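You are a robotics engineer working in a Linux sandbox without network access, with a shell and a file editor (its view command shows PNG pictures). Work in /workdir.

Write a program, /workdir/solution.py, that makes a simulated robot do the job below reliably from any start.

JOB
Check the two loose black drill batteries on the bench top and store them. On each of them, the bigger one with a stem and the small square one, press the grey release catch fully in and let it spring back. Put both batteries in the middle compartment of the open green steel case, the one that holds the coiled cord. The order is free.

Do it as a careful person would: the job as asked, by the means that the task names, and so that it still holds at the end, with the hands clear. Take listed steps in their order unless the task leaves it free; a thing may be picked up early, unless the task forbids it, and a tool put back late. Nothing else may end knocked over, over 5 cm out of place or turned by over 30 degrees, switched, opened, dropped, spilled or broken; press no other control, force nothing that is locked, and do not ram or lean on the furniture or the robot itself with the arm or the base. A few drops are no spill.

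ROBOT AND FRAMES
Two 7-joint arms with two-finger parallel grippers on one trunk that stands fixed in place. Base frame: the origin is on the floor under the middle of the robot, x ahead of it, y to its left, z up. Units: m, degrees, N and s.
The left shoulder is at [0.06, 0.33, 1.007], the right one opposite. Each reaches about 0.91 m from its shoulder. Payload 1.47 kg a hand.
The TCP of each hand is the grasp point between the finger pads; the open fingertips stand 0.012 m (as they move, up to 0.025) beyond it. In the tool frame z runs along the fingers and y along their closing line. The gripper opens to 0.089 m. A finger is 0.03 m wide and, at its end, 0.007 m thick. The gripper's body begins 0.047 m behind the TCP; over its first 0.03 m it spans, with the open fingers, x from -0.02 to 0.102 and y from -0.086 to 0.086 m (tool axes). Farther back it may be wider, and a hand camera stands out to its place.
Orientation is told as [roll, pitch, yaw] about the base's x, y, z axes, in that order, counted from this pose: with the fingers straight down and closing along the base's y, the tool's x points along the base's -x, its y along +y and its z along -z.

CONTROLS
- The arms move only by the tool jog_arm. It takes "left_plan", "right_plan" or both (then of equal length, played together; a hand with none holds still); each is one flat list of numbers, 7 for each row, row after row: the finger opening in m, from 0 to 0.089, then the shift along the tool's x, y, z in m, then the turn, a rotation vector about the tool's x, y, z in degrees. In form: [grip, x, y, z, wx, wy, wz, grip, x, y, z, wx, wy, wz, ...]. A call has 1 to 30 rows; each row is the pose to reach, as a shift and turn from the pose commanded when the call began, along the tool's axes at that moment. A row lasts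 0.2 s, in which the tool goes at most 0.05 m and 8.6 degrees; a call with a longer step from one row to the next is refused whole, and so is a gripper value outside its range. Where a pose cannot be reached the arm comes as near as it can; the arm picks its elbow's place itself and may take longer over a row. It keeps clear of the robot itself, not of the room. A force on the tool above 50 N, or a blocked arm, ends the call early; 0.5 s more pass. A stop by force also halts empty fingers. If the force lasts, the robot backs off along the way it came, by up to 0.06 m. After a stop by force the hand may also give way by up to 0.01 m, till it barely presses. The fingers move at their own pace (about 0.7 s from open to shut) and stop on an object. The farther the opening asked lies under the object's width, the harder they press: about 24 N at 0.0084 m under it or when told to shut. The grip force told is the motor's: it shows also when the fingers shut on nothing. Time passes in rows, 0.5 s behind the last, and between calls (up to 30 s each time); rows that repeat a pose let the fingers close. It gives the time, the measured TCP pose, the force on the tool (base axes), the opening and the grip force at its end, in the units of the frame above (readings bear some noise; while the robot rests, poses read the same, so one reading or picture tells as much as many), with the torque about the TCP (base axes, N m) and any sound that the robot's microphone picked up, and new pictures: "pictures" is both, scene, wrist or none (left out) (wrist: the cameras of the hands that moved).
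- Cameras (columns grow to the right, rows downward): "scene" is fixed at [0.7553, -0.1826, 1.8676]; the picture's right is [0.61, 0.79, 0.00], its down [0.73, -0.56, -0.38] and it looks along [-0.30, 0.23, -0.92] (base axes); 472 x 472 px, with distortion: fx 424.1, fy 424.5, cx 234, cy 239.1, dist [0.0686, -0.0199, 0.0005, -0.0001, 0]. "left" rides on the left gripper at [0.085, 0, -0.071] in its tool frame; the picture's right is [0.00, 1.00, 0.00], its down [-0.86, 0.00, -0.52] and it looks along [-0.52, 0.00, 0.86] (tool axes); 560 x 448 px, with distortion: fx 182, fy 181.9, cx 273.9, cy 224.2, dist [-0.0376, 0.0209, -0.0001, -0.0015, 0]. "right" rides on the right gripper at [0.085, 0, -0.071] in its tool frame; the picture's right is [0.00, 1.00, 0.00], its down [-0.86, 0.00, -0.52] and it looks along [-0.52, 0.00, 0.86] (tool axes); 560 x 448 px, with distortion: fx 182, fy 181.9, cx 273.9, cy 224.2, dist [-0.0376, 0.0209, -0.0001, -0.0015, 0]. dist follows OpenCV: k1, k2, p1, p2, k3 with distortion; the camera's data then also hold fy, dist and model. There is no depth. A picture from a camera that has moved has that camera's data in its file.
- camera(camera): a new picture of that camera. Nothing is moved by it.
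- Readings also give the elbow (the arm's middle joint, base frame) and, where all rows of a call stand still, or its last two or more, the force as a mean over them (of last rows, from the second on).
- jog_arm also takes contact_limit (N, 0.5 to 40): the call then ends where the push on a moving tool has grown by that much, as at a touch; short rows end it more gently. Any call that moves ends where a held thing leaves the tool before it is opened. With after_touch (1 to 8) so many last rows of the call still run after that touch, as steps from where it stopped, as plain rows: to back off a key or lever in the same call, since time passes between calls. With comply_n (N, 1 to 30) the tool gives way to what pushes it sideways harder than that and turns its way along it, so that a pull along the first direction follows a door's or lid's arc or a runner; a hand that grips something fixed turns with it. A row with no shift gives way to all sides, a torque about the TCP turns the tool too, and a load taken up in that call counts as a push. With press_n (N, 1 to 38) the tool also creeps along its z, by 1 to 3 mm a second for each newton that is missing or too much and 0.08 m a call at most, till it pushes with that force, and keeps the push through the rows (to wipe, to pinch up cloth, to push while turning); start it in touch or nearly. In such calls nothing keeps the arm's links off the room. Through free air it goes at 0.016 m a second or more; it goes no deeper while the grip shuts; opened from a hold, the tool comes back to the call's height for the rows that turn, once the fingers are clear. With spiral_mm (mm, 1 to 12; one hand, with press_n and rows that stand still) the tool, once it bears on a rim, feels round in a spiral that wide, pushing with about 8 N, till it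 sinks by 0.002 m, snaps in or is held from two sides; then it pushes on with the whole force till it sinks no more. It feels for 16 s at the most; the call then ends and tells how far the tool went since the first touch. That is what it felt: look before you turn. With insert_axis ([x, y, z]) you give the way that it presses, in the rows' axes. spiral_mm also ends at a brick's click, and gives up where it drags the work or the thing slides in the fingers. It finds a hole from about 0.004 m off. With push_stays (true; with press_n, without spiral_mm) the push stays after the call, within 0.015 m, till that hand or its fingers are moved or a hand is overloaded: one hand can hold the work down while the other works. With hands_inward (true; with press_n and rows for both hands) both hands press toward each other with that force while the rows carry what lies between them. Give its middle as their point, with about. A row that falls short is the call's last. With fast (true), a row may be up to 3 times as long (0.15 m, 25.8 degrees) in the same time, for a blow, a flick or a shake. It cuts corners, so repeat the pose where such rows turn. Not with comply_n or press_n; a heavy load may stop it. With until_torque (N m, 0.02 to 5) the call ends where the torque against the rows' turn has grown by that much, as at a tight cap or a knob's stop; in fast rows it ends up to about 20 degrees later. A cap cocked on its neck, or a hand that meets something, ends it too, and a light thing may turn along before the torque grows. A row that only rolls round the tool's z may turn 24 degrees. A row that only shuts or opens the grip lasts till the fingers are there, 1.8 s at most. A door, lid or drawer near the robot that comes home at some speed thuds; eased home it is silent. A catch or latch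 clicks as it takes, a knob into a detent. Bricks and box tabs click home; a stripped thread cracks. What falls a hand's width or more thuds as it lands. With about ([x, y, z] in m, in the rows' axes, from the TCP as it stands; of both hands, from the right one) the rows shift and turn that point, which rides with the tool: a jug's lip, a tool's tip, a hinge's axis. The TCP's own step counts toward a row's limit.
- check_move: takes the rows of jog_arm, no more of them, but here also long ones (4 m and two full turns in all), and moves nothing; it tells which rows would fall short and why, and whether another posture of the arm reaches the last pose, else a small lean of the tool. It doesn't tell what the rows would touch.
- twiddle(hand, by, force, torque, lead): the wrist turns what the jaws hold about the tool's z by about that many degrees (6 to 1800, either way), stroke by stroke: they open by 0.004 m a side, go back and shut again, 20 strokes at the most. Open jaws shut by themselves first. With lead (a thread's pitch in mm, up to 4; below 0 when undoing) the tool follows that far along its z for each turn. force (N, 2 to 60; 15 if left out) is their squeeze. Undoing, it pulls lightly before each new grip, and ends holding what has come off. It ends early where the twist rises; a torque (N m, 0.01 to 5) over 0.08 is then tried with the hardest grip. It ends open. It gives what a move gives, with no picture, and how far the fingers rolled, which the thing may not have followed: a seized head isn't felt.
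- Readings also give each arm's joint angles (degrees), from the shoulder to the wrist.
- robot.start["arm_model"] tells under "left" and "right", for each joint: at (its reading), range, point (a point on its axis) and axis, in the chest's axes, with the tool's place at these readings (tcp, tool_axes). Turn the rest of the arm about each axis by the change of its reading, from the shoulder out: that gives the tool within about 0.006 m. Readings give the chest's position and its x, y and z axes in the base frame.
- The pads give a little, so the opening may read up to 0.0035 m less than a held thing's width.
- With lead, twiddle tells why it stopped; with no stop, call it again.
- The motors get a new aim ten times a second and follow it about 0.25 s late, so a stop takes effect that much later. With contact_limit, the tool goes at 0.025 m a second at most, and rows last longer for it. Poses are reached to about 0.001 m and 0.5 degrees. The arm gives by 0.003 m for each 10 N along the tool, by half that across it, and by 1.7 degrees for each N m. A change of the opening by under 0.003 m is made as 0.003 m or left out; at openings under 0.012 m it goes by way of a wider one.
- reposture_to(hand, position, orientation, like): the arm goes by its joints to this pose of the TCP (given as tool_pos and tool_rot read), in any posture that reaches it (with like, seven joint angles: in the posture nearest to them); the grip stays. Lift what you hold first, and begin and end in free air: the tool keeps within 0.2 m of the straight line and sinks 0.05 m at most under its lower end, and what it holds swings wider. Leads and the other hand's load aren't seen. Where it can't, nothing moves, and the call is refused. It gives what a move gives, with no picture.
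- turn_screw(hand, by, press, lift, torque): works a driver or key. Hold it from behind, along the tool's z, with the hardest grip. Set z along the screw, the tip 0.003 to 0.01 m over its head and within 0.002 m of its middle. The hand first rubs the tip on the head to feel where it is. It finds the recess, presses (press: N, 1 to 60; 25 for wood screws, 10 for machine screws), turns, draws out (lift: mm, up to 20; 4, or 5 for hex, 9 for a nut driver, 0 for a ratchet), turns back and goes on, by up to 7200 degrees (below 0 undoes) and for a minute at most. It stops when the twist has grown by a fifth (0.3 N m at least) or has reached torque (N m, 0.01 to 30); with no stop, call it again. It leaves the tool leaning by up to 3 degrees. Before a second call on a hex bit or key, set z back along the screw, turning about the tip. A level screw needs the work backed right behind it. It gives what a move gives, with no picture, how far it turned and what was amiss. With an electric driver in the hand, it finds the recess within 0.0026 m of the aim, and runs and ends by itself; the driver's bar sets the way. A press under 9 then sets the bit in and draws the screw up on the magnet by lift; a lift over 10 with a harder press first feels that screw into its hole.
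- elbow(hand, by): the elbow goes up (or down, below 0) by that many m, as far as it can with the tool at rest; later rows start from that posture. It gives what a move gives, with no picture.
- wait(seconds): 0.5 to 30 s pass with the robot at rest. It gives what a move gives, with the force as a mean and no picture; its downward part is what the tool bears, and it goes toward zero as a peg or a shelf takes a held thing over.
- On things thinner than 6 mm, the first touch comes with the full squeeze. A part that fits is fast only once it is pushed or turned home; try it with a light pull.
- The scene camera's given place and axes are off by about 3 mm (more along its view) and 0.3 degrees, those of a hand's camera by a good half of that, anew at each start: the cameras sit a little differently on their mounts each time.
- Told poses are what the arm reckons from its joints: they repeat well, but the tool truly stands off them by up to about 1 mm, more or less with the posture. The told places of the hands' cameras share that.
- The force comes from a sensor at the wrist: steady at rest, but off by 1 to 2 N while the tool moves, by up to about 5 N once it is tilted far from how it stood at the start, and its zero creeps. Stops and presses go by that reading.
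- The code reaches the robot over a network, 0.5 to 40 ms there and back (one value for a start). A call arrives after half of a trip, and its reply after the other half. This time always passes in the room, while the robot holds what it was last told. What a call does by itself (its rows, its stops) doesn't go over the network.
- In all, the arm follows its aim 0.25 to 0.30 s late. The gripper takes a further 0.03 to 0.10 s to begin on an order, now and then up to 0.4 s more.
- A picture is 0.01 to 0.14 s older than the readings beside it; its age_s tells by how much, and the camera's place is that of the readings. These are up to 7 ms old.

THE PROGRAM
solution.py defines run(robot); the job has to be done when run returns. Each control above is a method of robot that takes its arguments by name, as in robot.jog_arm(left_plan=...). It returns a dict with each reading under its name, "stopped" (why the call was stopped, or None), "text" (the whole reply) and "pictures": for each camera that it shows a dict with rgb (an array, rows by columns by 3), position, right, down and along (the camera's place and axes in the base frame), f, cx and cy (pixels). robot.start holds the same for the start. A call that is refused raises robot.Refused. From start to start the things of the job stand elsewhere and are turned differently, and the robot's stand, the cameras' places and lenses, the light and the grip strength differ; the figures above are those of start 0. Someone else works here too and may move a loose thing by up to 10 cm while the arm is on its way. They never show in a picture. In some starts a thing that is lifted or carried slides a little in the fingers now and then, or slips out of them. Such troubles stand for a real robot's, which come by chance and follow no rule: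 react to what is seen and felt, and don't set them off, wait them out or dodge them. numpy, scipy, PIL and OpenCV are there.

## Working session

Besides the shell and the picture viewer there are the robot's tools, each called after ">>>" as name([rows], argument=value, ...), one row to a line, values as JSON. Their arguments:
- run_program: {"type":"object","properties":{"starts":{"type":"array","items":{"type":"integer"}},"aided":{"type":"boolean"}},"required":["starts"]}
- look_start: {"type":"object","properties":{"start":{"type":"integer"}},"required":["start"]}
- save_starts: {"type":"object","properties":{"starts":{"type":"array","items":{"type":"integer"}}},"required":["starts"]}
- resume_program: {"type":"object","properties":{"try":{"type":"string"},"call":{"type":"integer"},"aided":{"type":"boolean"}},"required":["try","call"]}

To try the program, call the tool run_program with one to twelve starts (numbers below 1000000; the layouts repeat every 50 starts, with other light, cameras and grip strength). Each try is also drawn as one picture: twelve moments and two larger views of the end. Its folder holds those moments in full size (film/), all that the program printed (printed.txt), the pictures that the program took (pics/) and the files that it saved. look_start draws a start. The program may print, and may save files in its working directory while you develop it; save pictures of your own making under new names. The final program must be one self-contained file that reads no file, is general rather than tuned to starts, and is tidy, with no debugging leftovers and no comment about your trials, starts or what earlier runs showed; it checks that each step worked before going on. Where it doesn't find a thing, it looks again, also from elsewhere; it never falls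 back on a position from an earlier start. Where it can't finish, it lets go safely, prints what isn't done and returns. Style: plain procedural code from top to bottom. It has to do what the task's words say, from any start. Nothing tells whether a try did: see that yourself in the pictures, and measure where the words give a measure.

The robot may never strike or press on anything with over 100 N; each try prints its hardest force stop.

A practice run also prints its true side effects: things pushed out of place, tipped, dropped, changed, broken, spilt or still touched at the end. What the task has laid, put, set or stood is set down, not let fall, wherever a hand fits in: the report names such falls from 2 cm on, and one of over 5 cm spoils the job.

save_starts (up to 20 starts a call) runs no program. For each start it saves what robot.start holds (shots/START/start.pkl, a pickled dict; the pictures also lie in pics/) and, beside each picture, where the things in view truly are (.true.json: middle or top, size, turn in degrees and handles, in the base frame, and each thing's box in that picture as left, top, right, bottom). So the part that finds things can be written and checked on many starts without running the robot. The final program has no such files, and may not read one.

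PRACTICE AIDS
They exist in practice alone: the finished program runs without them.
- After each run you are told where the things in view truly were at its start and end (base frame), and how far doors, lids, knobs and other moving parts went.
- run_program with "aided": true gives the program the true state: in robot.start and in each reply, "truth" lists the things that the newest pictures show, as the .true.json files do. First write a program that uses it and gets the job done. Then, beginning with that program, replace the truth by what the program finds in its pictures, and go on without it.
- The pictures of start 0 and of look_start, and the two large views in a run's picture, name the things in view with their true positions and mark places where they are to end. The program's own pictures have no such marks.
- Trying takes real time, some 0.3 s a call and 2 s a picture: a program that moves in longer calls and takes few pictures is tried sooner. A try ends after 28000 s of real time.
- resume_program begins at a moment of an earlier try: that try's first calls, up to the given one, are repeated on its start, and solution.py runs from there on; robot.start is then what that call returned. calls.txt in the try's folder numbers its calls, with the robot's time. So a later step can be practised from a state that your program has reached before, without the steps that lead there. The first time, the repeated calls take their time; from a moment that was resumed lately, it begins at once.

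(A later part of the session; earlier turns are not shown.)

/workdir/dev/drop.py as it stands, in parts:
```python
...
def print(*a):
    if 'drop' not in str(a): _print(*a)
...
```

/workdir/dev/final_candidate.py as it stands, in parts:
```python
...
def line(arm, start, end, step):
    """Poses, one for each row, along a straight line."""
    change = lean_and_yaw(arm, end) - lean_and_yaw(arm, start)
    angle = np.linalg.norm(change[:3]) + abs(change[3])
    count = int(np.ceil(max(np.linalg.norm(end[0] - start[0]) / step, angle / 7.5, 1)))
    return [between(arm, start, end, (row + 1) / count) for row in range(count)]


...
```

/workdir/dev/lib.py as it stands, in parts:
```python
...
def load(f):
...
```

```bash
cd /workdir && python3 - <<'E'
from PIL import Image, ImageDraw
import glob
starts=[45,46,47,48,49,120014,131015,142016,153017,164039]
W=Image.new('RGB',(5*330,2*330))
for i,s in enumerate(starts):
    fs=sorted(glob.glob(f'runs/023_start{s}/pics/*left*.png'))
    print(s,len(fs),fs[-2:])
    im=Image.open(fs[-1]).convert('RGB').crop((150,70,400,320)).resize((330,330),Image.LANCZOS)
    im=im.point(lambda v:int(255*(v/255)**0.65))
    ImageDraw.Draw(im).text((4,4),str(s),fill=(255,255,0))
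    W.paste(im,((i%5)*330,(i//5)*330))
W.save('dev/ends023.png')
E
ls runs/023_start164039/pics | grep png | tr '\n' ' '; echo; sed -n 1,95p runs/023_start164039/calls.txt | tr '\n' ';' | cut -c1-2500; grep -n "BAY" src/a_head.py src/d_plan.py | head
```

```text
45 20 ['runs/023_start45/pics/160_left.png', 'runs/023_start45/pics/162_left.png']
46 18 ['runs/023_start46/pics/162_left.png', 'runs/023_start46/pics/164_left.png']
47 22 ['runs/023_start47/pics/197_left.png', 'runs/023_start47/pics/199_left.png']
48 30 ['runs/023_start48/pics/226_left.png', 'runs/023_start48/pics/228_left.png']
49 22 ['runs/023_start49/pics/199_left.png', 'runs/023_start49/pics/201_left.png']
120014 16 ['runs/023_start120014/pics/153_left.png', 'runs/023_start120014/pics/155_left.png']
131015 22 ['runs/023_start131015/pics/242_left.png', 'runs/023_start131015/pics/245_left.png']
142016 20 ['runs/023_start142016/pics/160_left.png', 'runs/023_start142016/pics/162_left.png']
153017 18 ['runs/023_start153017/pics/161_left.png', 'runs/023_start153017/pics/163_left.png']
164039 22 ['runs/023_start164039/pics/205_left.png', 'runs/023_start164039/pics/208_left.png']
000_left.png 000_right.png 000_scene.png 006_left.png 007_scene.png 009_left.png 011_left.png 014_left.png 016_left.png 018_left.png 021_left.png 023_left.png 025_left.png 029_right.png 030_scene.png 032_right.png 035_right.png 037_right.png 039_right.png 040_scene.png 042_right.png 045_right.png 048_right.png 052_right.png 054_right.png 072_right.png 074_right.png 087_left.png 089_left.png 092_left.png 094_left.png 098_right.png 099_scene.png 101_right.png 104_right.png 106_right.png 108_right.png 109_scene.png 111_right.png 113_right.png 117_right.png 120_right.png 123_right.png 139_right.png 141_right.png 160_left.png 162_left.png 164_left.png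 166_left.png 170_right.png 171_scene.png 173_right.png 175_right.png 178_right.png 182_right.png 184_right.png 201_left.png 203_left.png 205_left.png 208_left.png 
1 3.1 s reposture_to;2 5.7 s reposture_to;3 7.2 s wait;4 9.1 s jog_arm;5 9.1 s camera;6 9.2 s camera;7 11.8 s jog_arm;8 11.8 s camera;9 13.7 s jog_arm;10 13.7 s camera;11 15.1 s jog_arm;12 15.1 s camera;13 16.9 s jog_arm;14 16.9 s camera;15 18.9 s jog_arm;16 18.9 s camera;17 20.8 s jog_arm;18 20.8 s camera;19 22.2 s jog_arm;20 22.2 s camera;21 24.0 s jog_arm;22 24.0 s camera;23 27.4 s jog_arm;24 29.4 s jog_arm;25 29.4 s camera;26 29.5 s camera;27 33.5 s jog_arm;28 33.5 s camera;29 35.2 s jog_arm;30 35.2 s camera;31 36.6 s jog_arm;32 36.6 s camera;33 39.9 s jog_arm;34 39.9 s camera;35 40.0 s camera;36 43.8 s jog_arm;37 43.8 s camera;38 45.5 s jog_arm;39 45.6 s camera;40 46.4 s jog_arm;41 47.9 s jog_arm;42 47.9 s camera;43 49.3 s jog_arm;44 53.5 s jog_arm;45 53.5 s camera;46 54.4 s jog_arm;47 54.4 s camera;48 56.6 s jog_arm;49 57.3 s jog_arm;50 58.0 s jog_arm;51 58.8 s jog_arm;52 60.9 s jog_arm;53 62.0 s jog_arm;54 64.0 s jog_arm;55 69.8 s jog_arm;56 70.7 s jog_arm;57 71.4 s jog_arm;58 72.6 s jog_arm;59 78.0 s jog_arm;60 78.8 s jog_arm;61 78.8 s camera;62 79.8 s jog_arm;63 79.8 s camera;64 81.6 s jog_arm;65 84.3 s jog_arm;66 88.1 s jog_arm;67 89.6 s wait;68 91.1 s jog_arm;69 92.0 s jog_arm;70 93.5 s jog_arm;71 97.1 s jog_arm;72 99.8 s jog_arm;73 99.8 s camera;74 101.6 s jog_arm;75 101.7 s camera;76 103.1 s jog_arm;77 103.1 s camera;78 104.9 s jog_arm;79 104.9 s camera;80 108.2 s jog_arm;81 110.3 s jog_arm;82 110.3 s camera;83 110.3 s camera;84 114.4 s jog_arm;85 114.4 s camera;86 116.2 s jog_arm;87 116.2 s camera;88 117.7 s jog_arm;89 117.7 s camera;90 120.8 s jog_arm;91 120.8 s camera;92 120.9 s camera;93 124.9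 s jog_arm;94 125.0 s camera;95 126.6 s jog_arm;
src/a_head.py:69:BAY_HALF = np.array([0.098, 0.086])
src/a_head.py:218:    return (BAY_HALF - np.abs(local[..., :2])).min((-1, -2)) - CORE_RADIUS
```

View /workdir/dev/ends023.png

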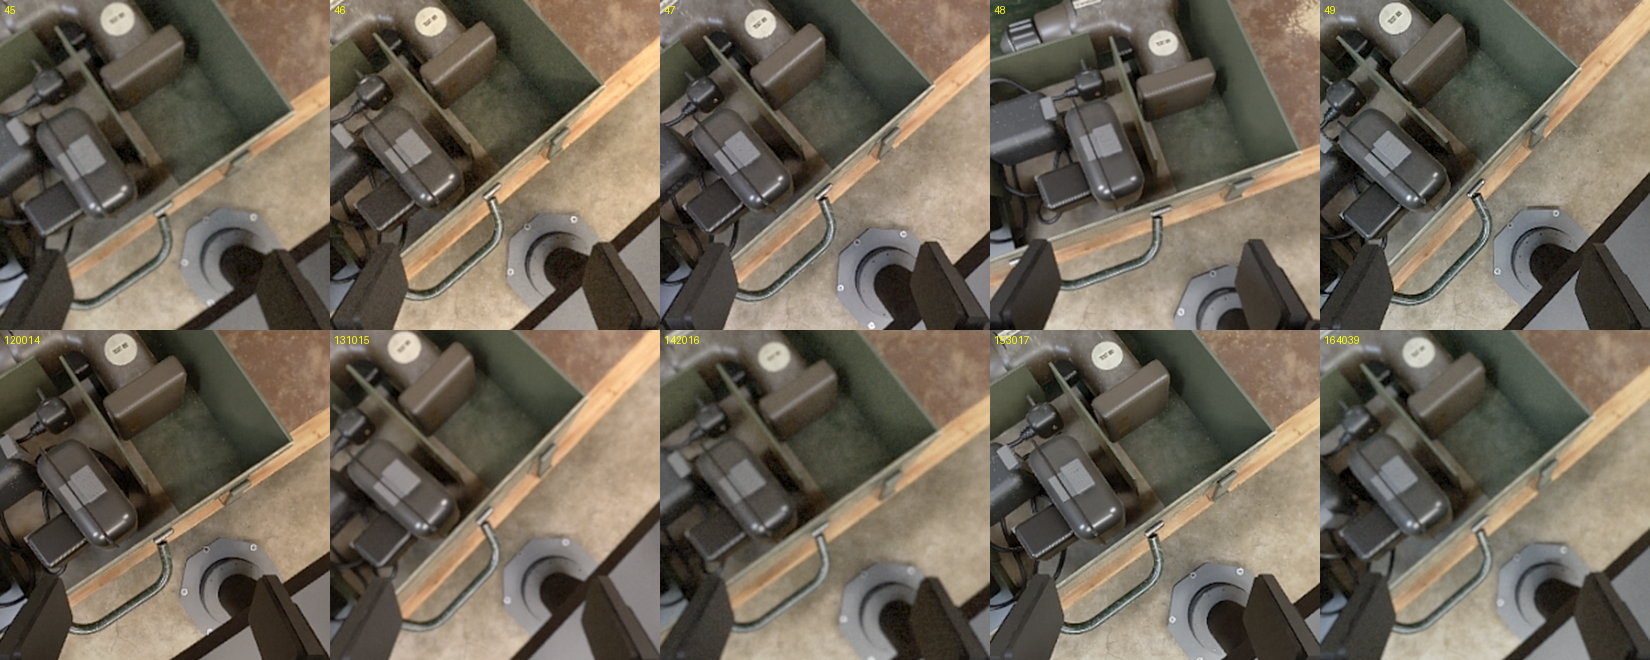

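```bash
cd /workdir && python3 - <<'E'
from PIL import Image, ImageDraw
import glob, json
starts=[45,46,47,48,49,120014,131015,142016,153017,164039]
W=Image.new('RGB',(5*330,2*330))
for i,s in enumerate(starts):
    fs=sorted(glob.glob(f'runs/023_start{s}/film/*.png'))
    im=Image.open(fs[-1]).convert('RGB'); w=im.size[0]
    im=im.crop((int(w*.45),int(w*.2),w,int(w*.75))).resize((330,330),Image.LANCZOS)
    im=im.point(lambda v:int(255*(v/255)**0.65))
    ImageDraw.Draw(im).text((4,4),str(s),fill=(255,255,0))
    W.paste(im,((i%5)*330,(i//5)*330))
W.save('dev/ends023b.png')
names=['040_scene','072_right','074_right','099_scene','139_right','141_right']
W=Image.new('RGB',(3*500,2*400))
for i,n in enumerate(names):
    im=Image.open(f'runs/023_start164039/pics/{n}.png').convert('RGB')
    if 'scene' in n: im=im.crop((110,270,310,430))
    else: im=im.crop((150,110,400,310))
    im=im.resize((500,400),Image.LANCZOS).point(lambda v:int(255*(v/255)**0.7))
    ImageDraw.Draw(im).text((4,4),n,fill=(255,255,0))
    W.paste(im,((i%3)*500,(i//3)*400))
    j=json.load(open(f'runs/023_start164039/pics/{n}.json')); print(n,j['position'],j['along'])
W.save('dev/miss023.png')
E
```

```text
040_scene [0.5363, -0.1049, 1.8605] [-0.1046, 0.0494, -0.9933]
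072_right [0.579, -0.1233, 1.0817] [0.0048, -0.52, -0.8542]
074_right [0.5777, -0.1231, 1.0823] [0.0033, -0.514, -0.8578]
099_scene [0.5363, -0.1049, 1.8605] [-0.1046, 0.0494, -0.9933]
139_right [0.5278, -0.1855, 1.0414] [0.0193, -0.5164, -0.8562]
141_right [0.5298, -0.1844, 1.0398] [0.012, -0.5172, -0.8558]
```

View /workdir/dev/ends023b.png

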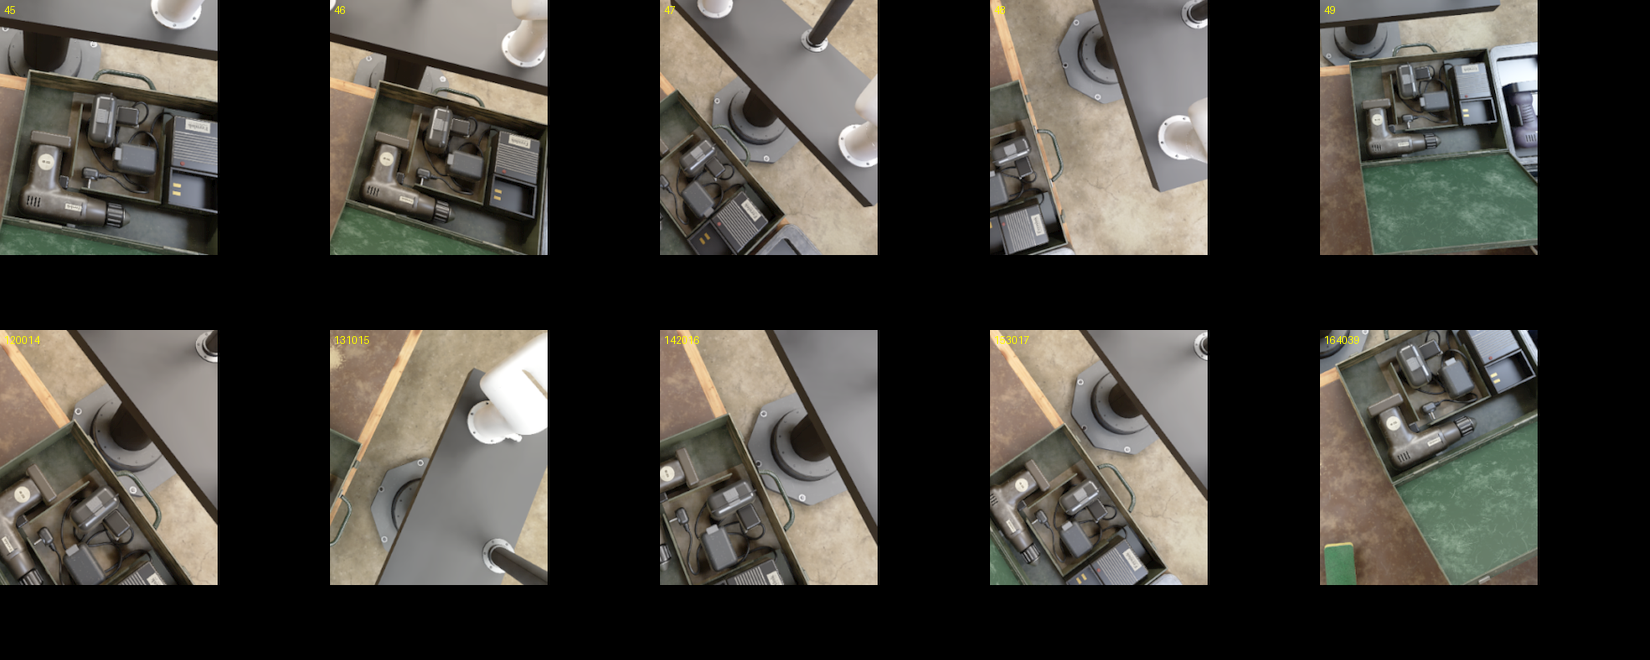

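View /workdir/dev/miss023.png

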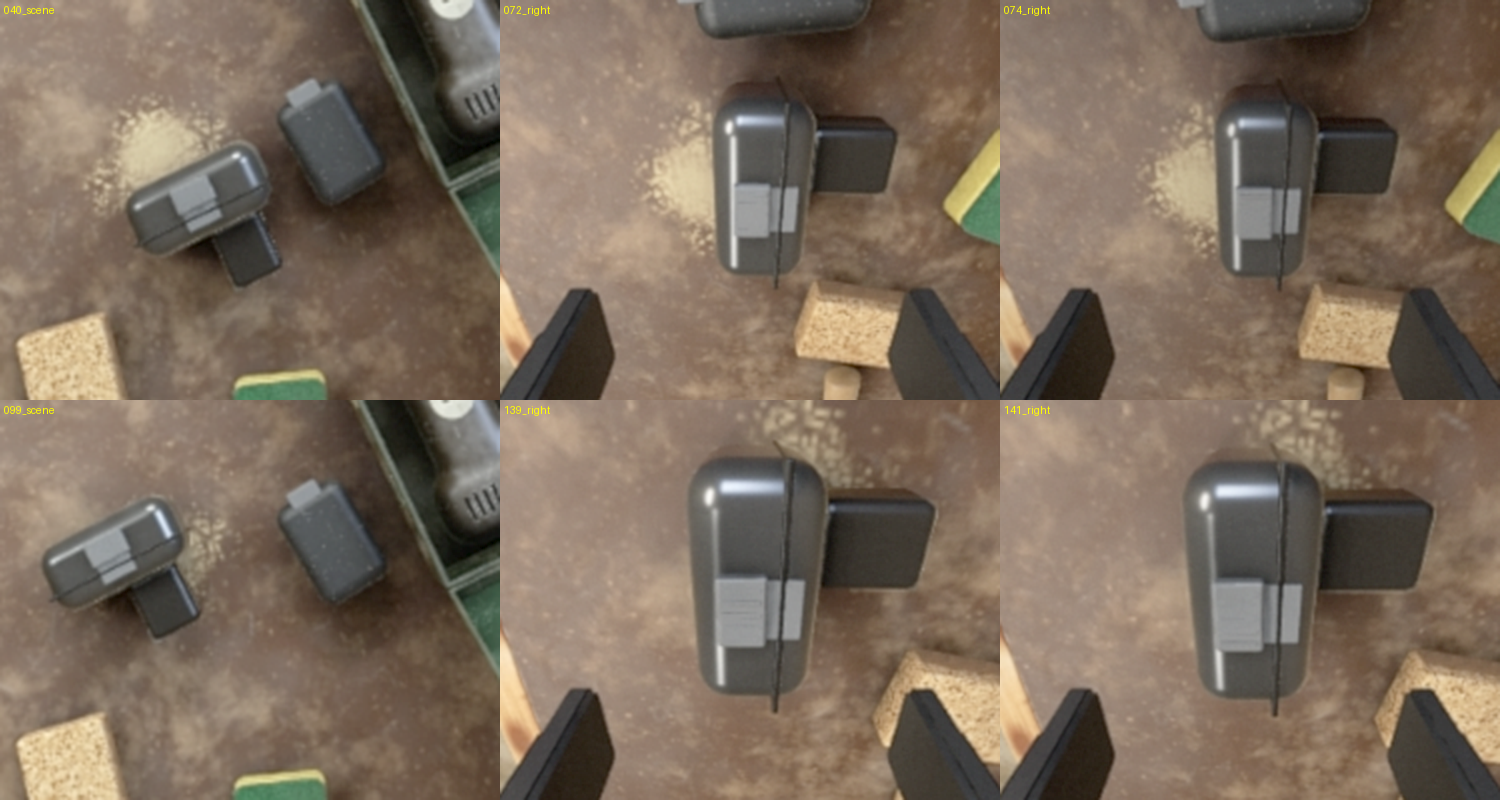

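```bash
cd /workdir && python3 - <<'E'
from PIL import Image, ImageDraw
import glob, json, os
W=Image.new('RGB',(7*236,4*236))
for r,s in enumerate([49,131015,47,48]):
    fs=sorted(glob.glob(f'runs/023_start{s}/pics/*scene.png'))
    print(s,[os.path.basename(f) for f in fs])
    fs=[fs[0]]+fs[2:] if len(fs)>7 else fs
    if len(fs)>7: fs=[fs[int(i*(len(fs)-1)/6)] for i in range(7)]
    for i,f in enumerate(fs):
        im=Image.open(f).convert('RGB').resize((236,236),Image.LANCZOS).point(lambda v:int(255*(v/255)**0.7))
        ImageDraw.Draw(im).text((4,4),f'{s} {os.path.basename(f)[:3]}',fill=(255,0,0))
        W.paste(im,(i*236,r*236))
W.save('dev/moved023.png')
E
cmp solution.py runs/023_start45/solution.py && echo same; grep -n -i -E "open\(|truth|pickle|start [0-9]|trial|debug" solution.py
```

```text
49 ['000_scene.png', '007_scene.png', '030_scene.png', '040_scene.png', '074_scene.png', '084_scene.png', '164_scene.png']
131015 ['000_scene.png', '007_scene.png', '021_scene.png', '031_scene.png', '063_scene.png', '073_scene.png', '114_scene.png', '124_scene.png', '207_scene.png']
47 ['000_scene.png', '007_scene.png', '030_scene.png', '040_scene.png', '124_scene.png', '162_scene.png']
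48 ['000_scene.png', '007_scene.png', '030_scene.png', '041_scene.png', '129_scene.png', '140_scene.png', '190_scene.png']
same
```

View /workdir/dev/moved023.png

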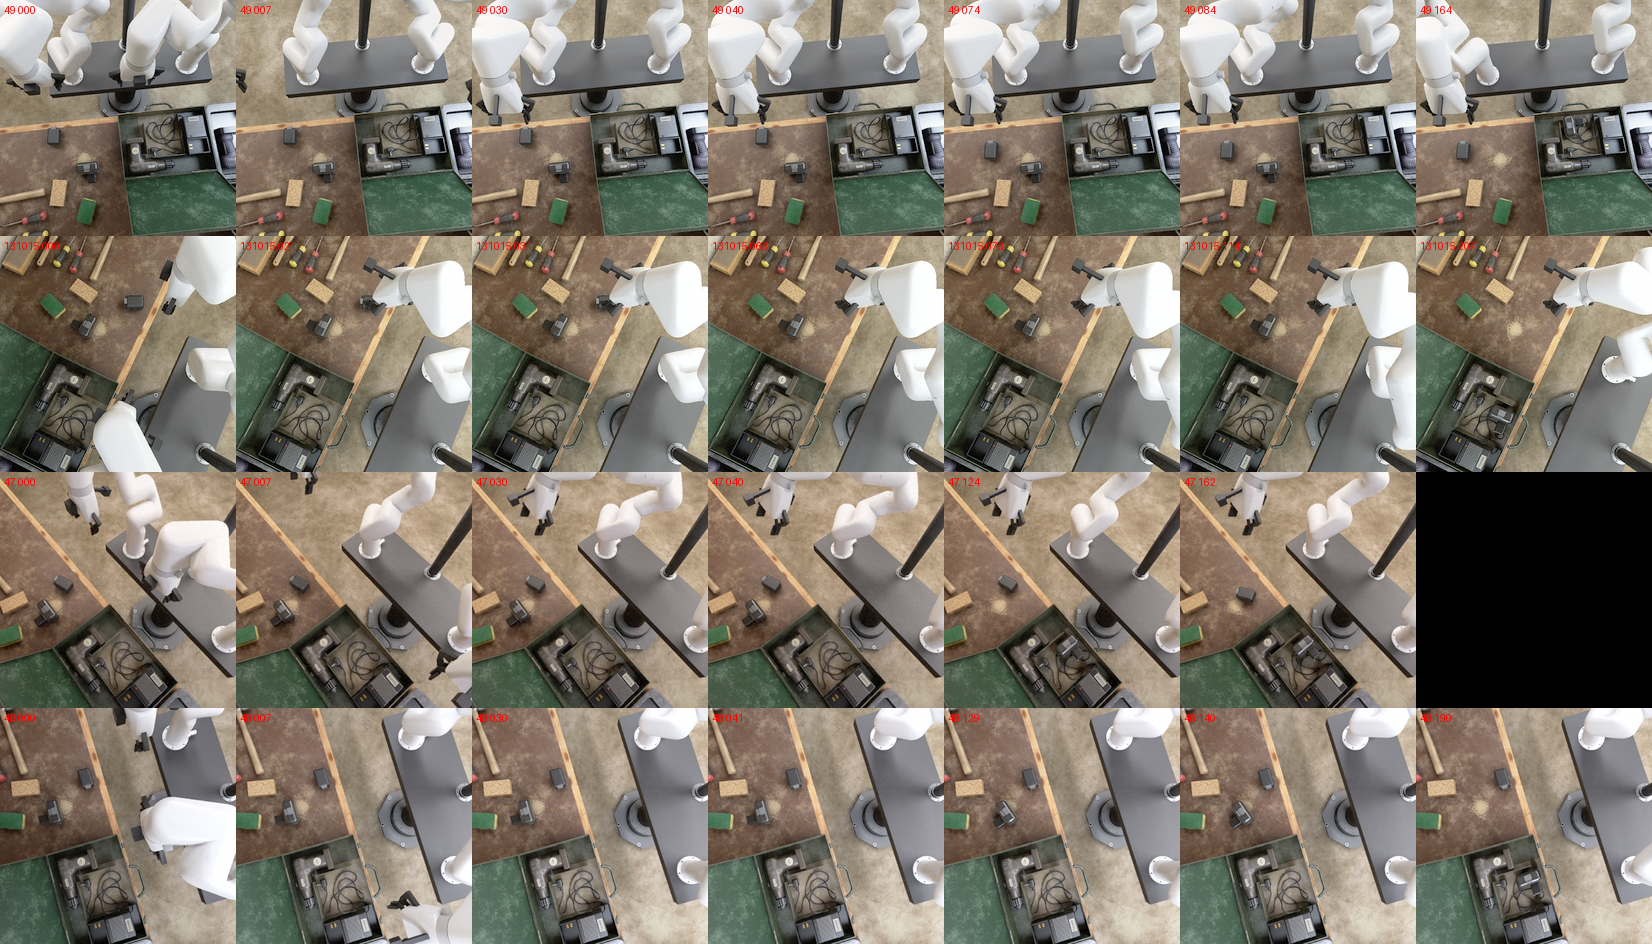

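```bash
cd /workdir && python3 - <<'E'
from PIL import Image, ImageDraw
import glob, json, os, numpy as np
fs=sorted(glob.glob('runs/023_start131015/pics/*right.png'))
fs=[f for f in fs if 15<int(os.path.basename(f)[:3])<145]
print([os.path.basename(f)[:3] for f in fs])
n=len(fs); cols=7; rows=(n+cols-1)//cols
W=Image.new('RGB',(cols*236,rows*189))
for i,f in enumerate(fs):
    im=Image.open(f).convert('RGB')
    j=json.load(open(f[:-3]+'json'))
    p=np.array([0.456,-0.447,0.885])-np.array(j['position'])
    z=p@np.array(j['along']); u=j['cx']+j['f']*(p@np.array(j['right']))/z; v=j['cy']+j['f']*(p@np.array(j['down']))/z
    d=ImageDraw.Draw(im); d.line((u-6,v,u+6,v),fill=(255,0,0),width=2); d.line((u,v-6,u,v+6),fill=(255,0,0),width=2)
    im=im.crop((int(u)-100,int(v)-80,int(u)+100,int(v)+80)).resize((236,189),Image.LANCZOS).point(lambda v:int(255*(v/255)**0.7))
    ImageDraw.Draw(im).text((4,4),os.path.basename(f)[:3],fill=(255,255,0))
    W.paste(im,((i%cols)*236,(i//cols)*189))
W.save('dev/moved131015.png')
E
```

```text
['020', '023', '026', '028', '030', '033', '037', '039', '043', '062', '065', '068', '070', '072', '075', '079', '081', '085', '087', '089', '091', '093', '113', '116', '118', '121', '123', '126', '129', '132', '135', '137', '139', '141']
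```

View /workdir/dev/moved131015.png

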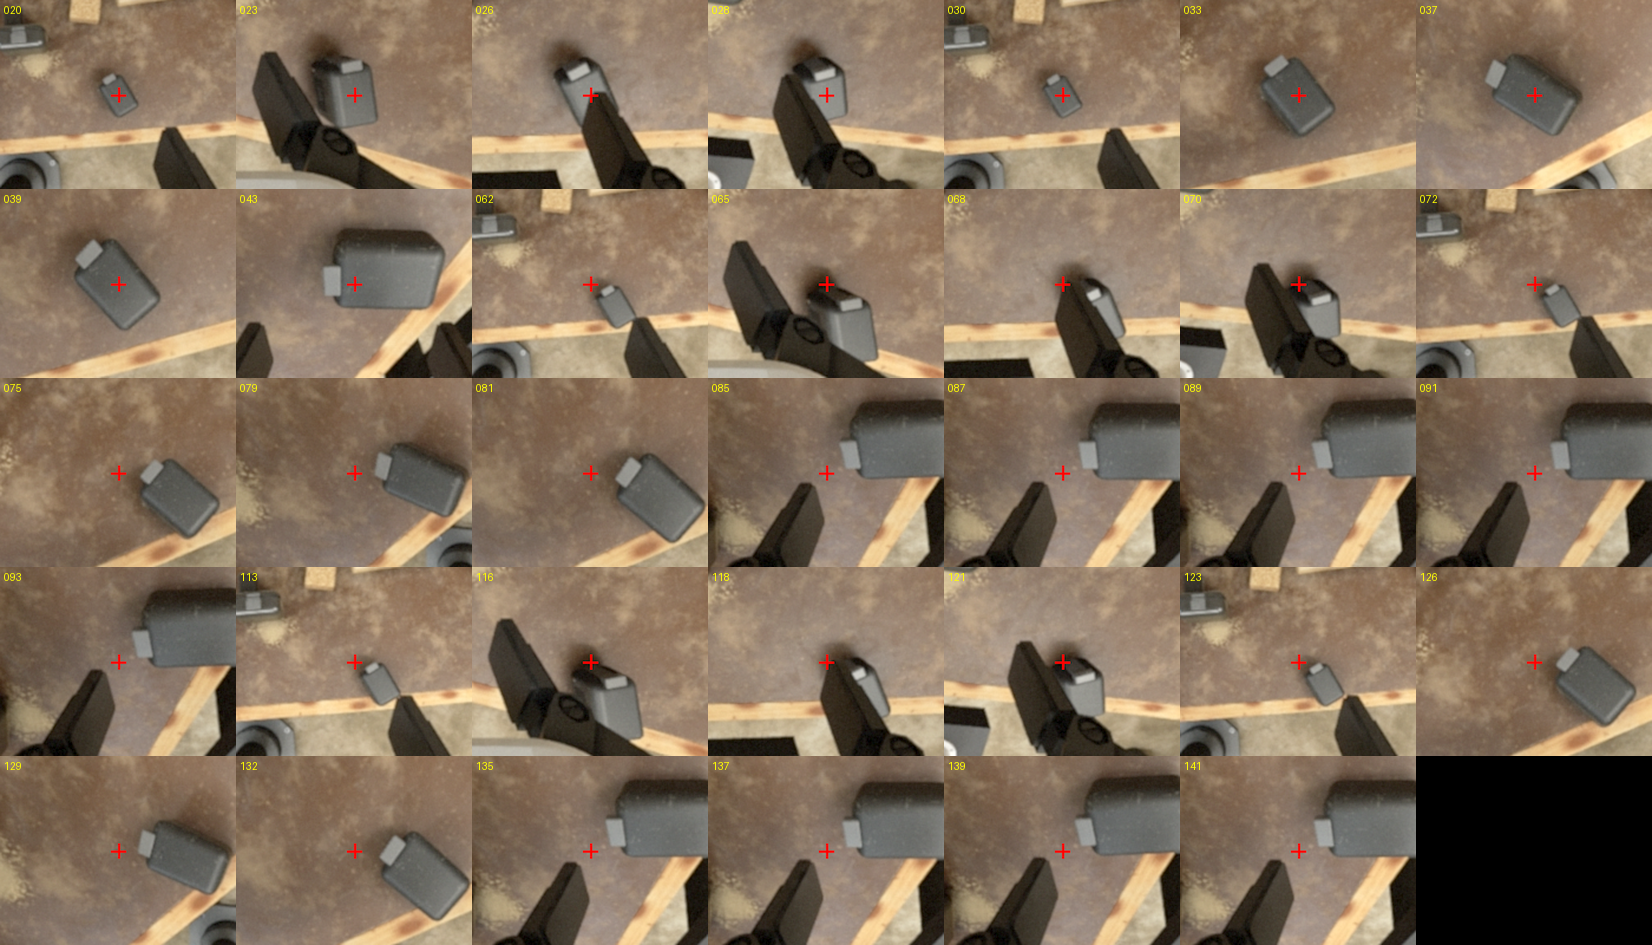

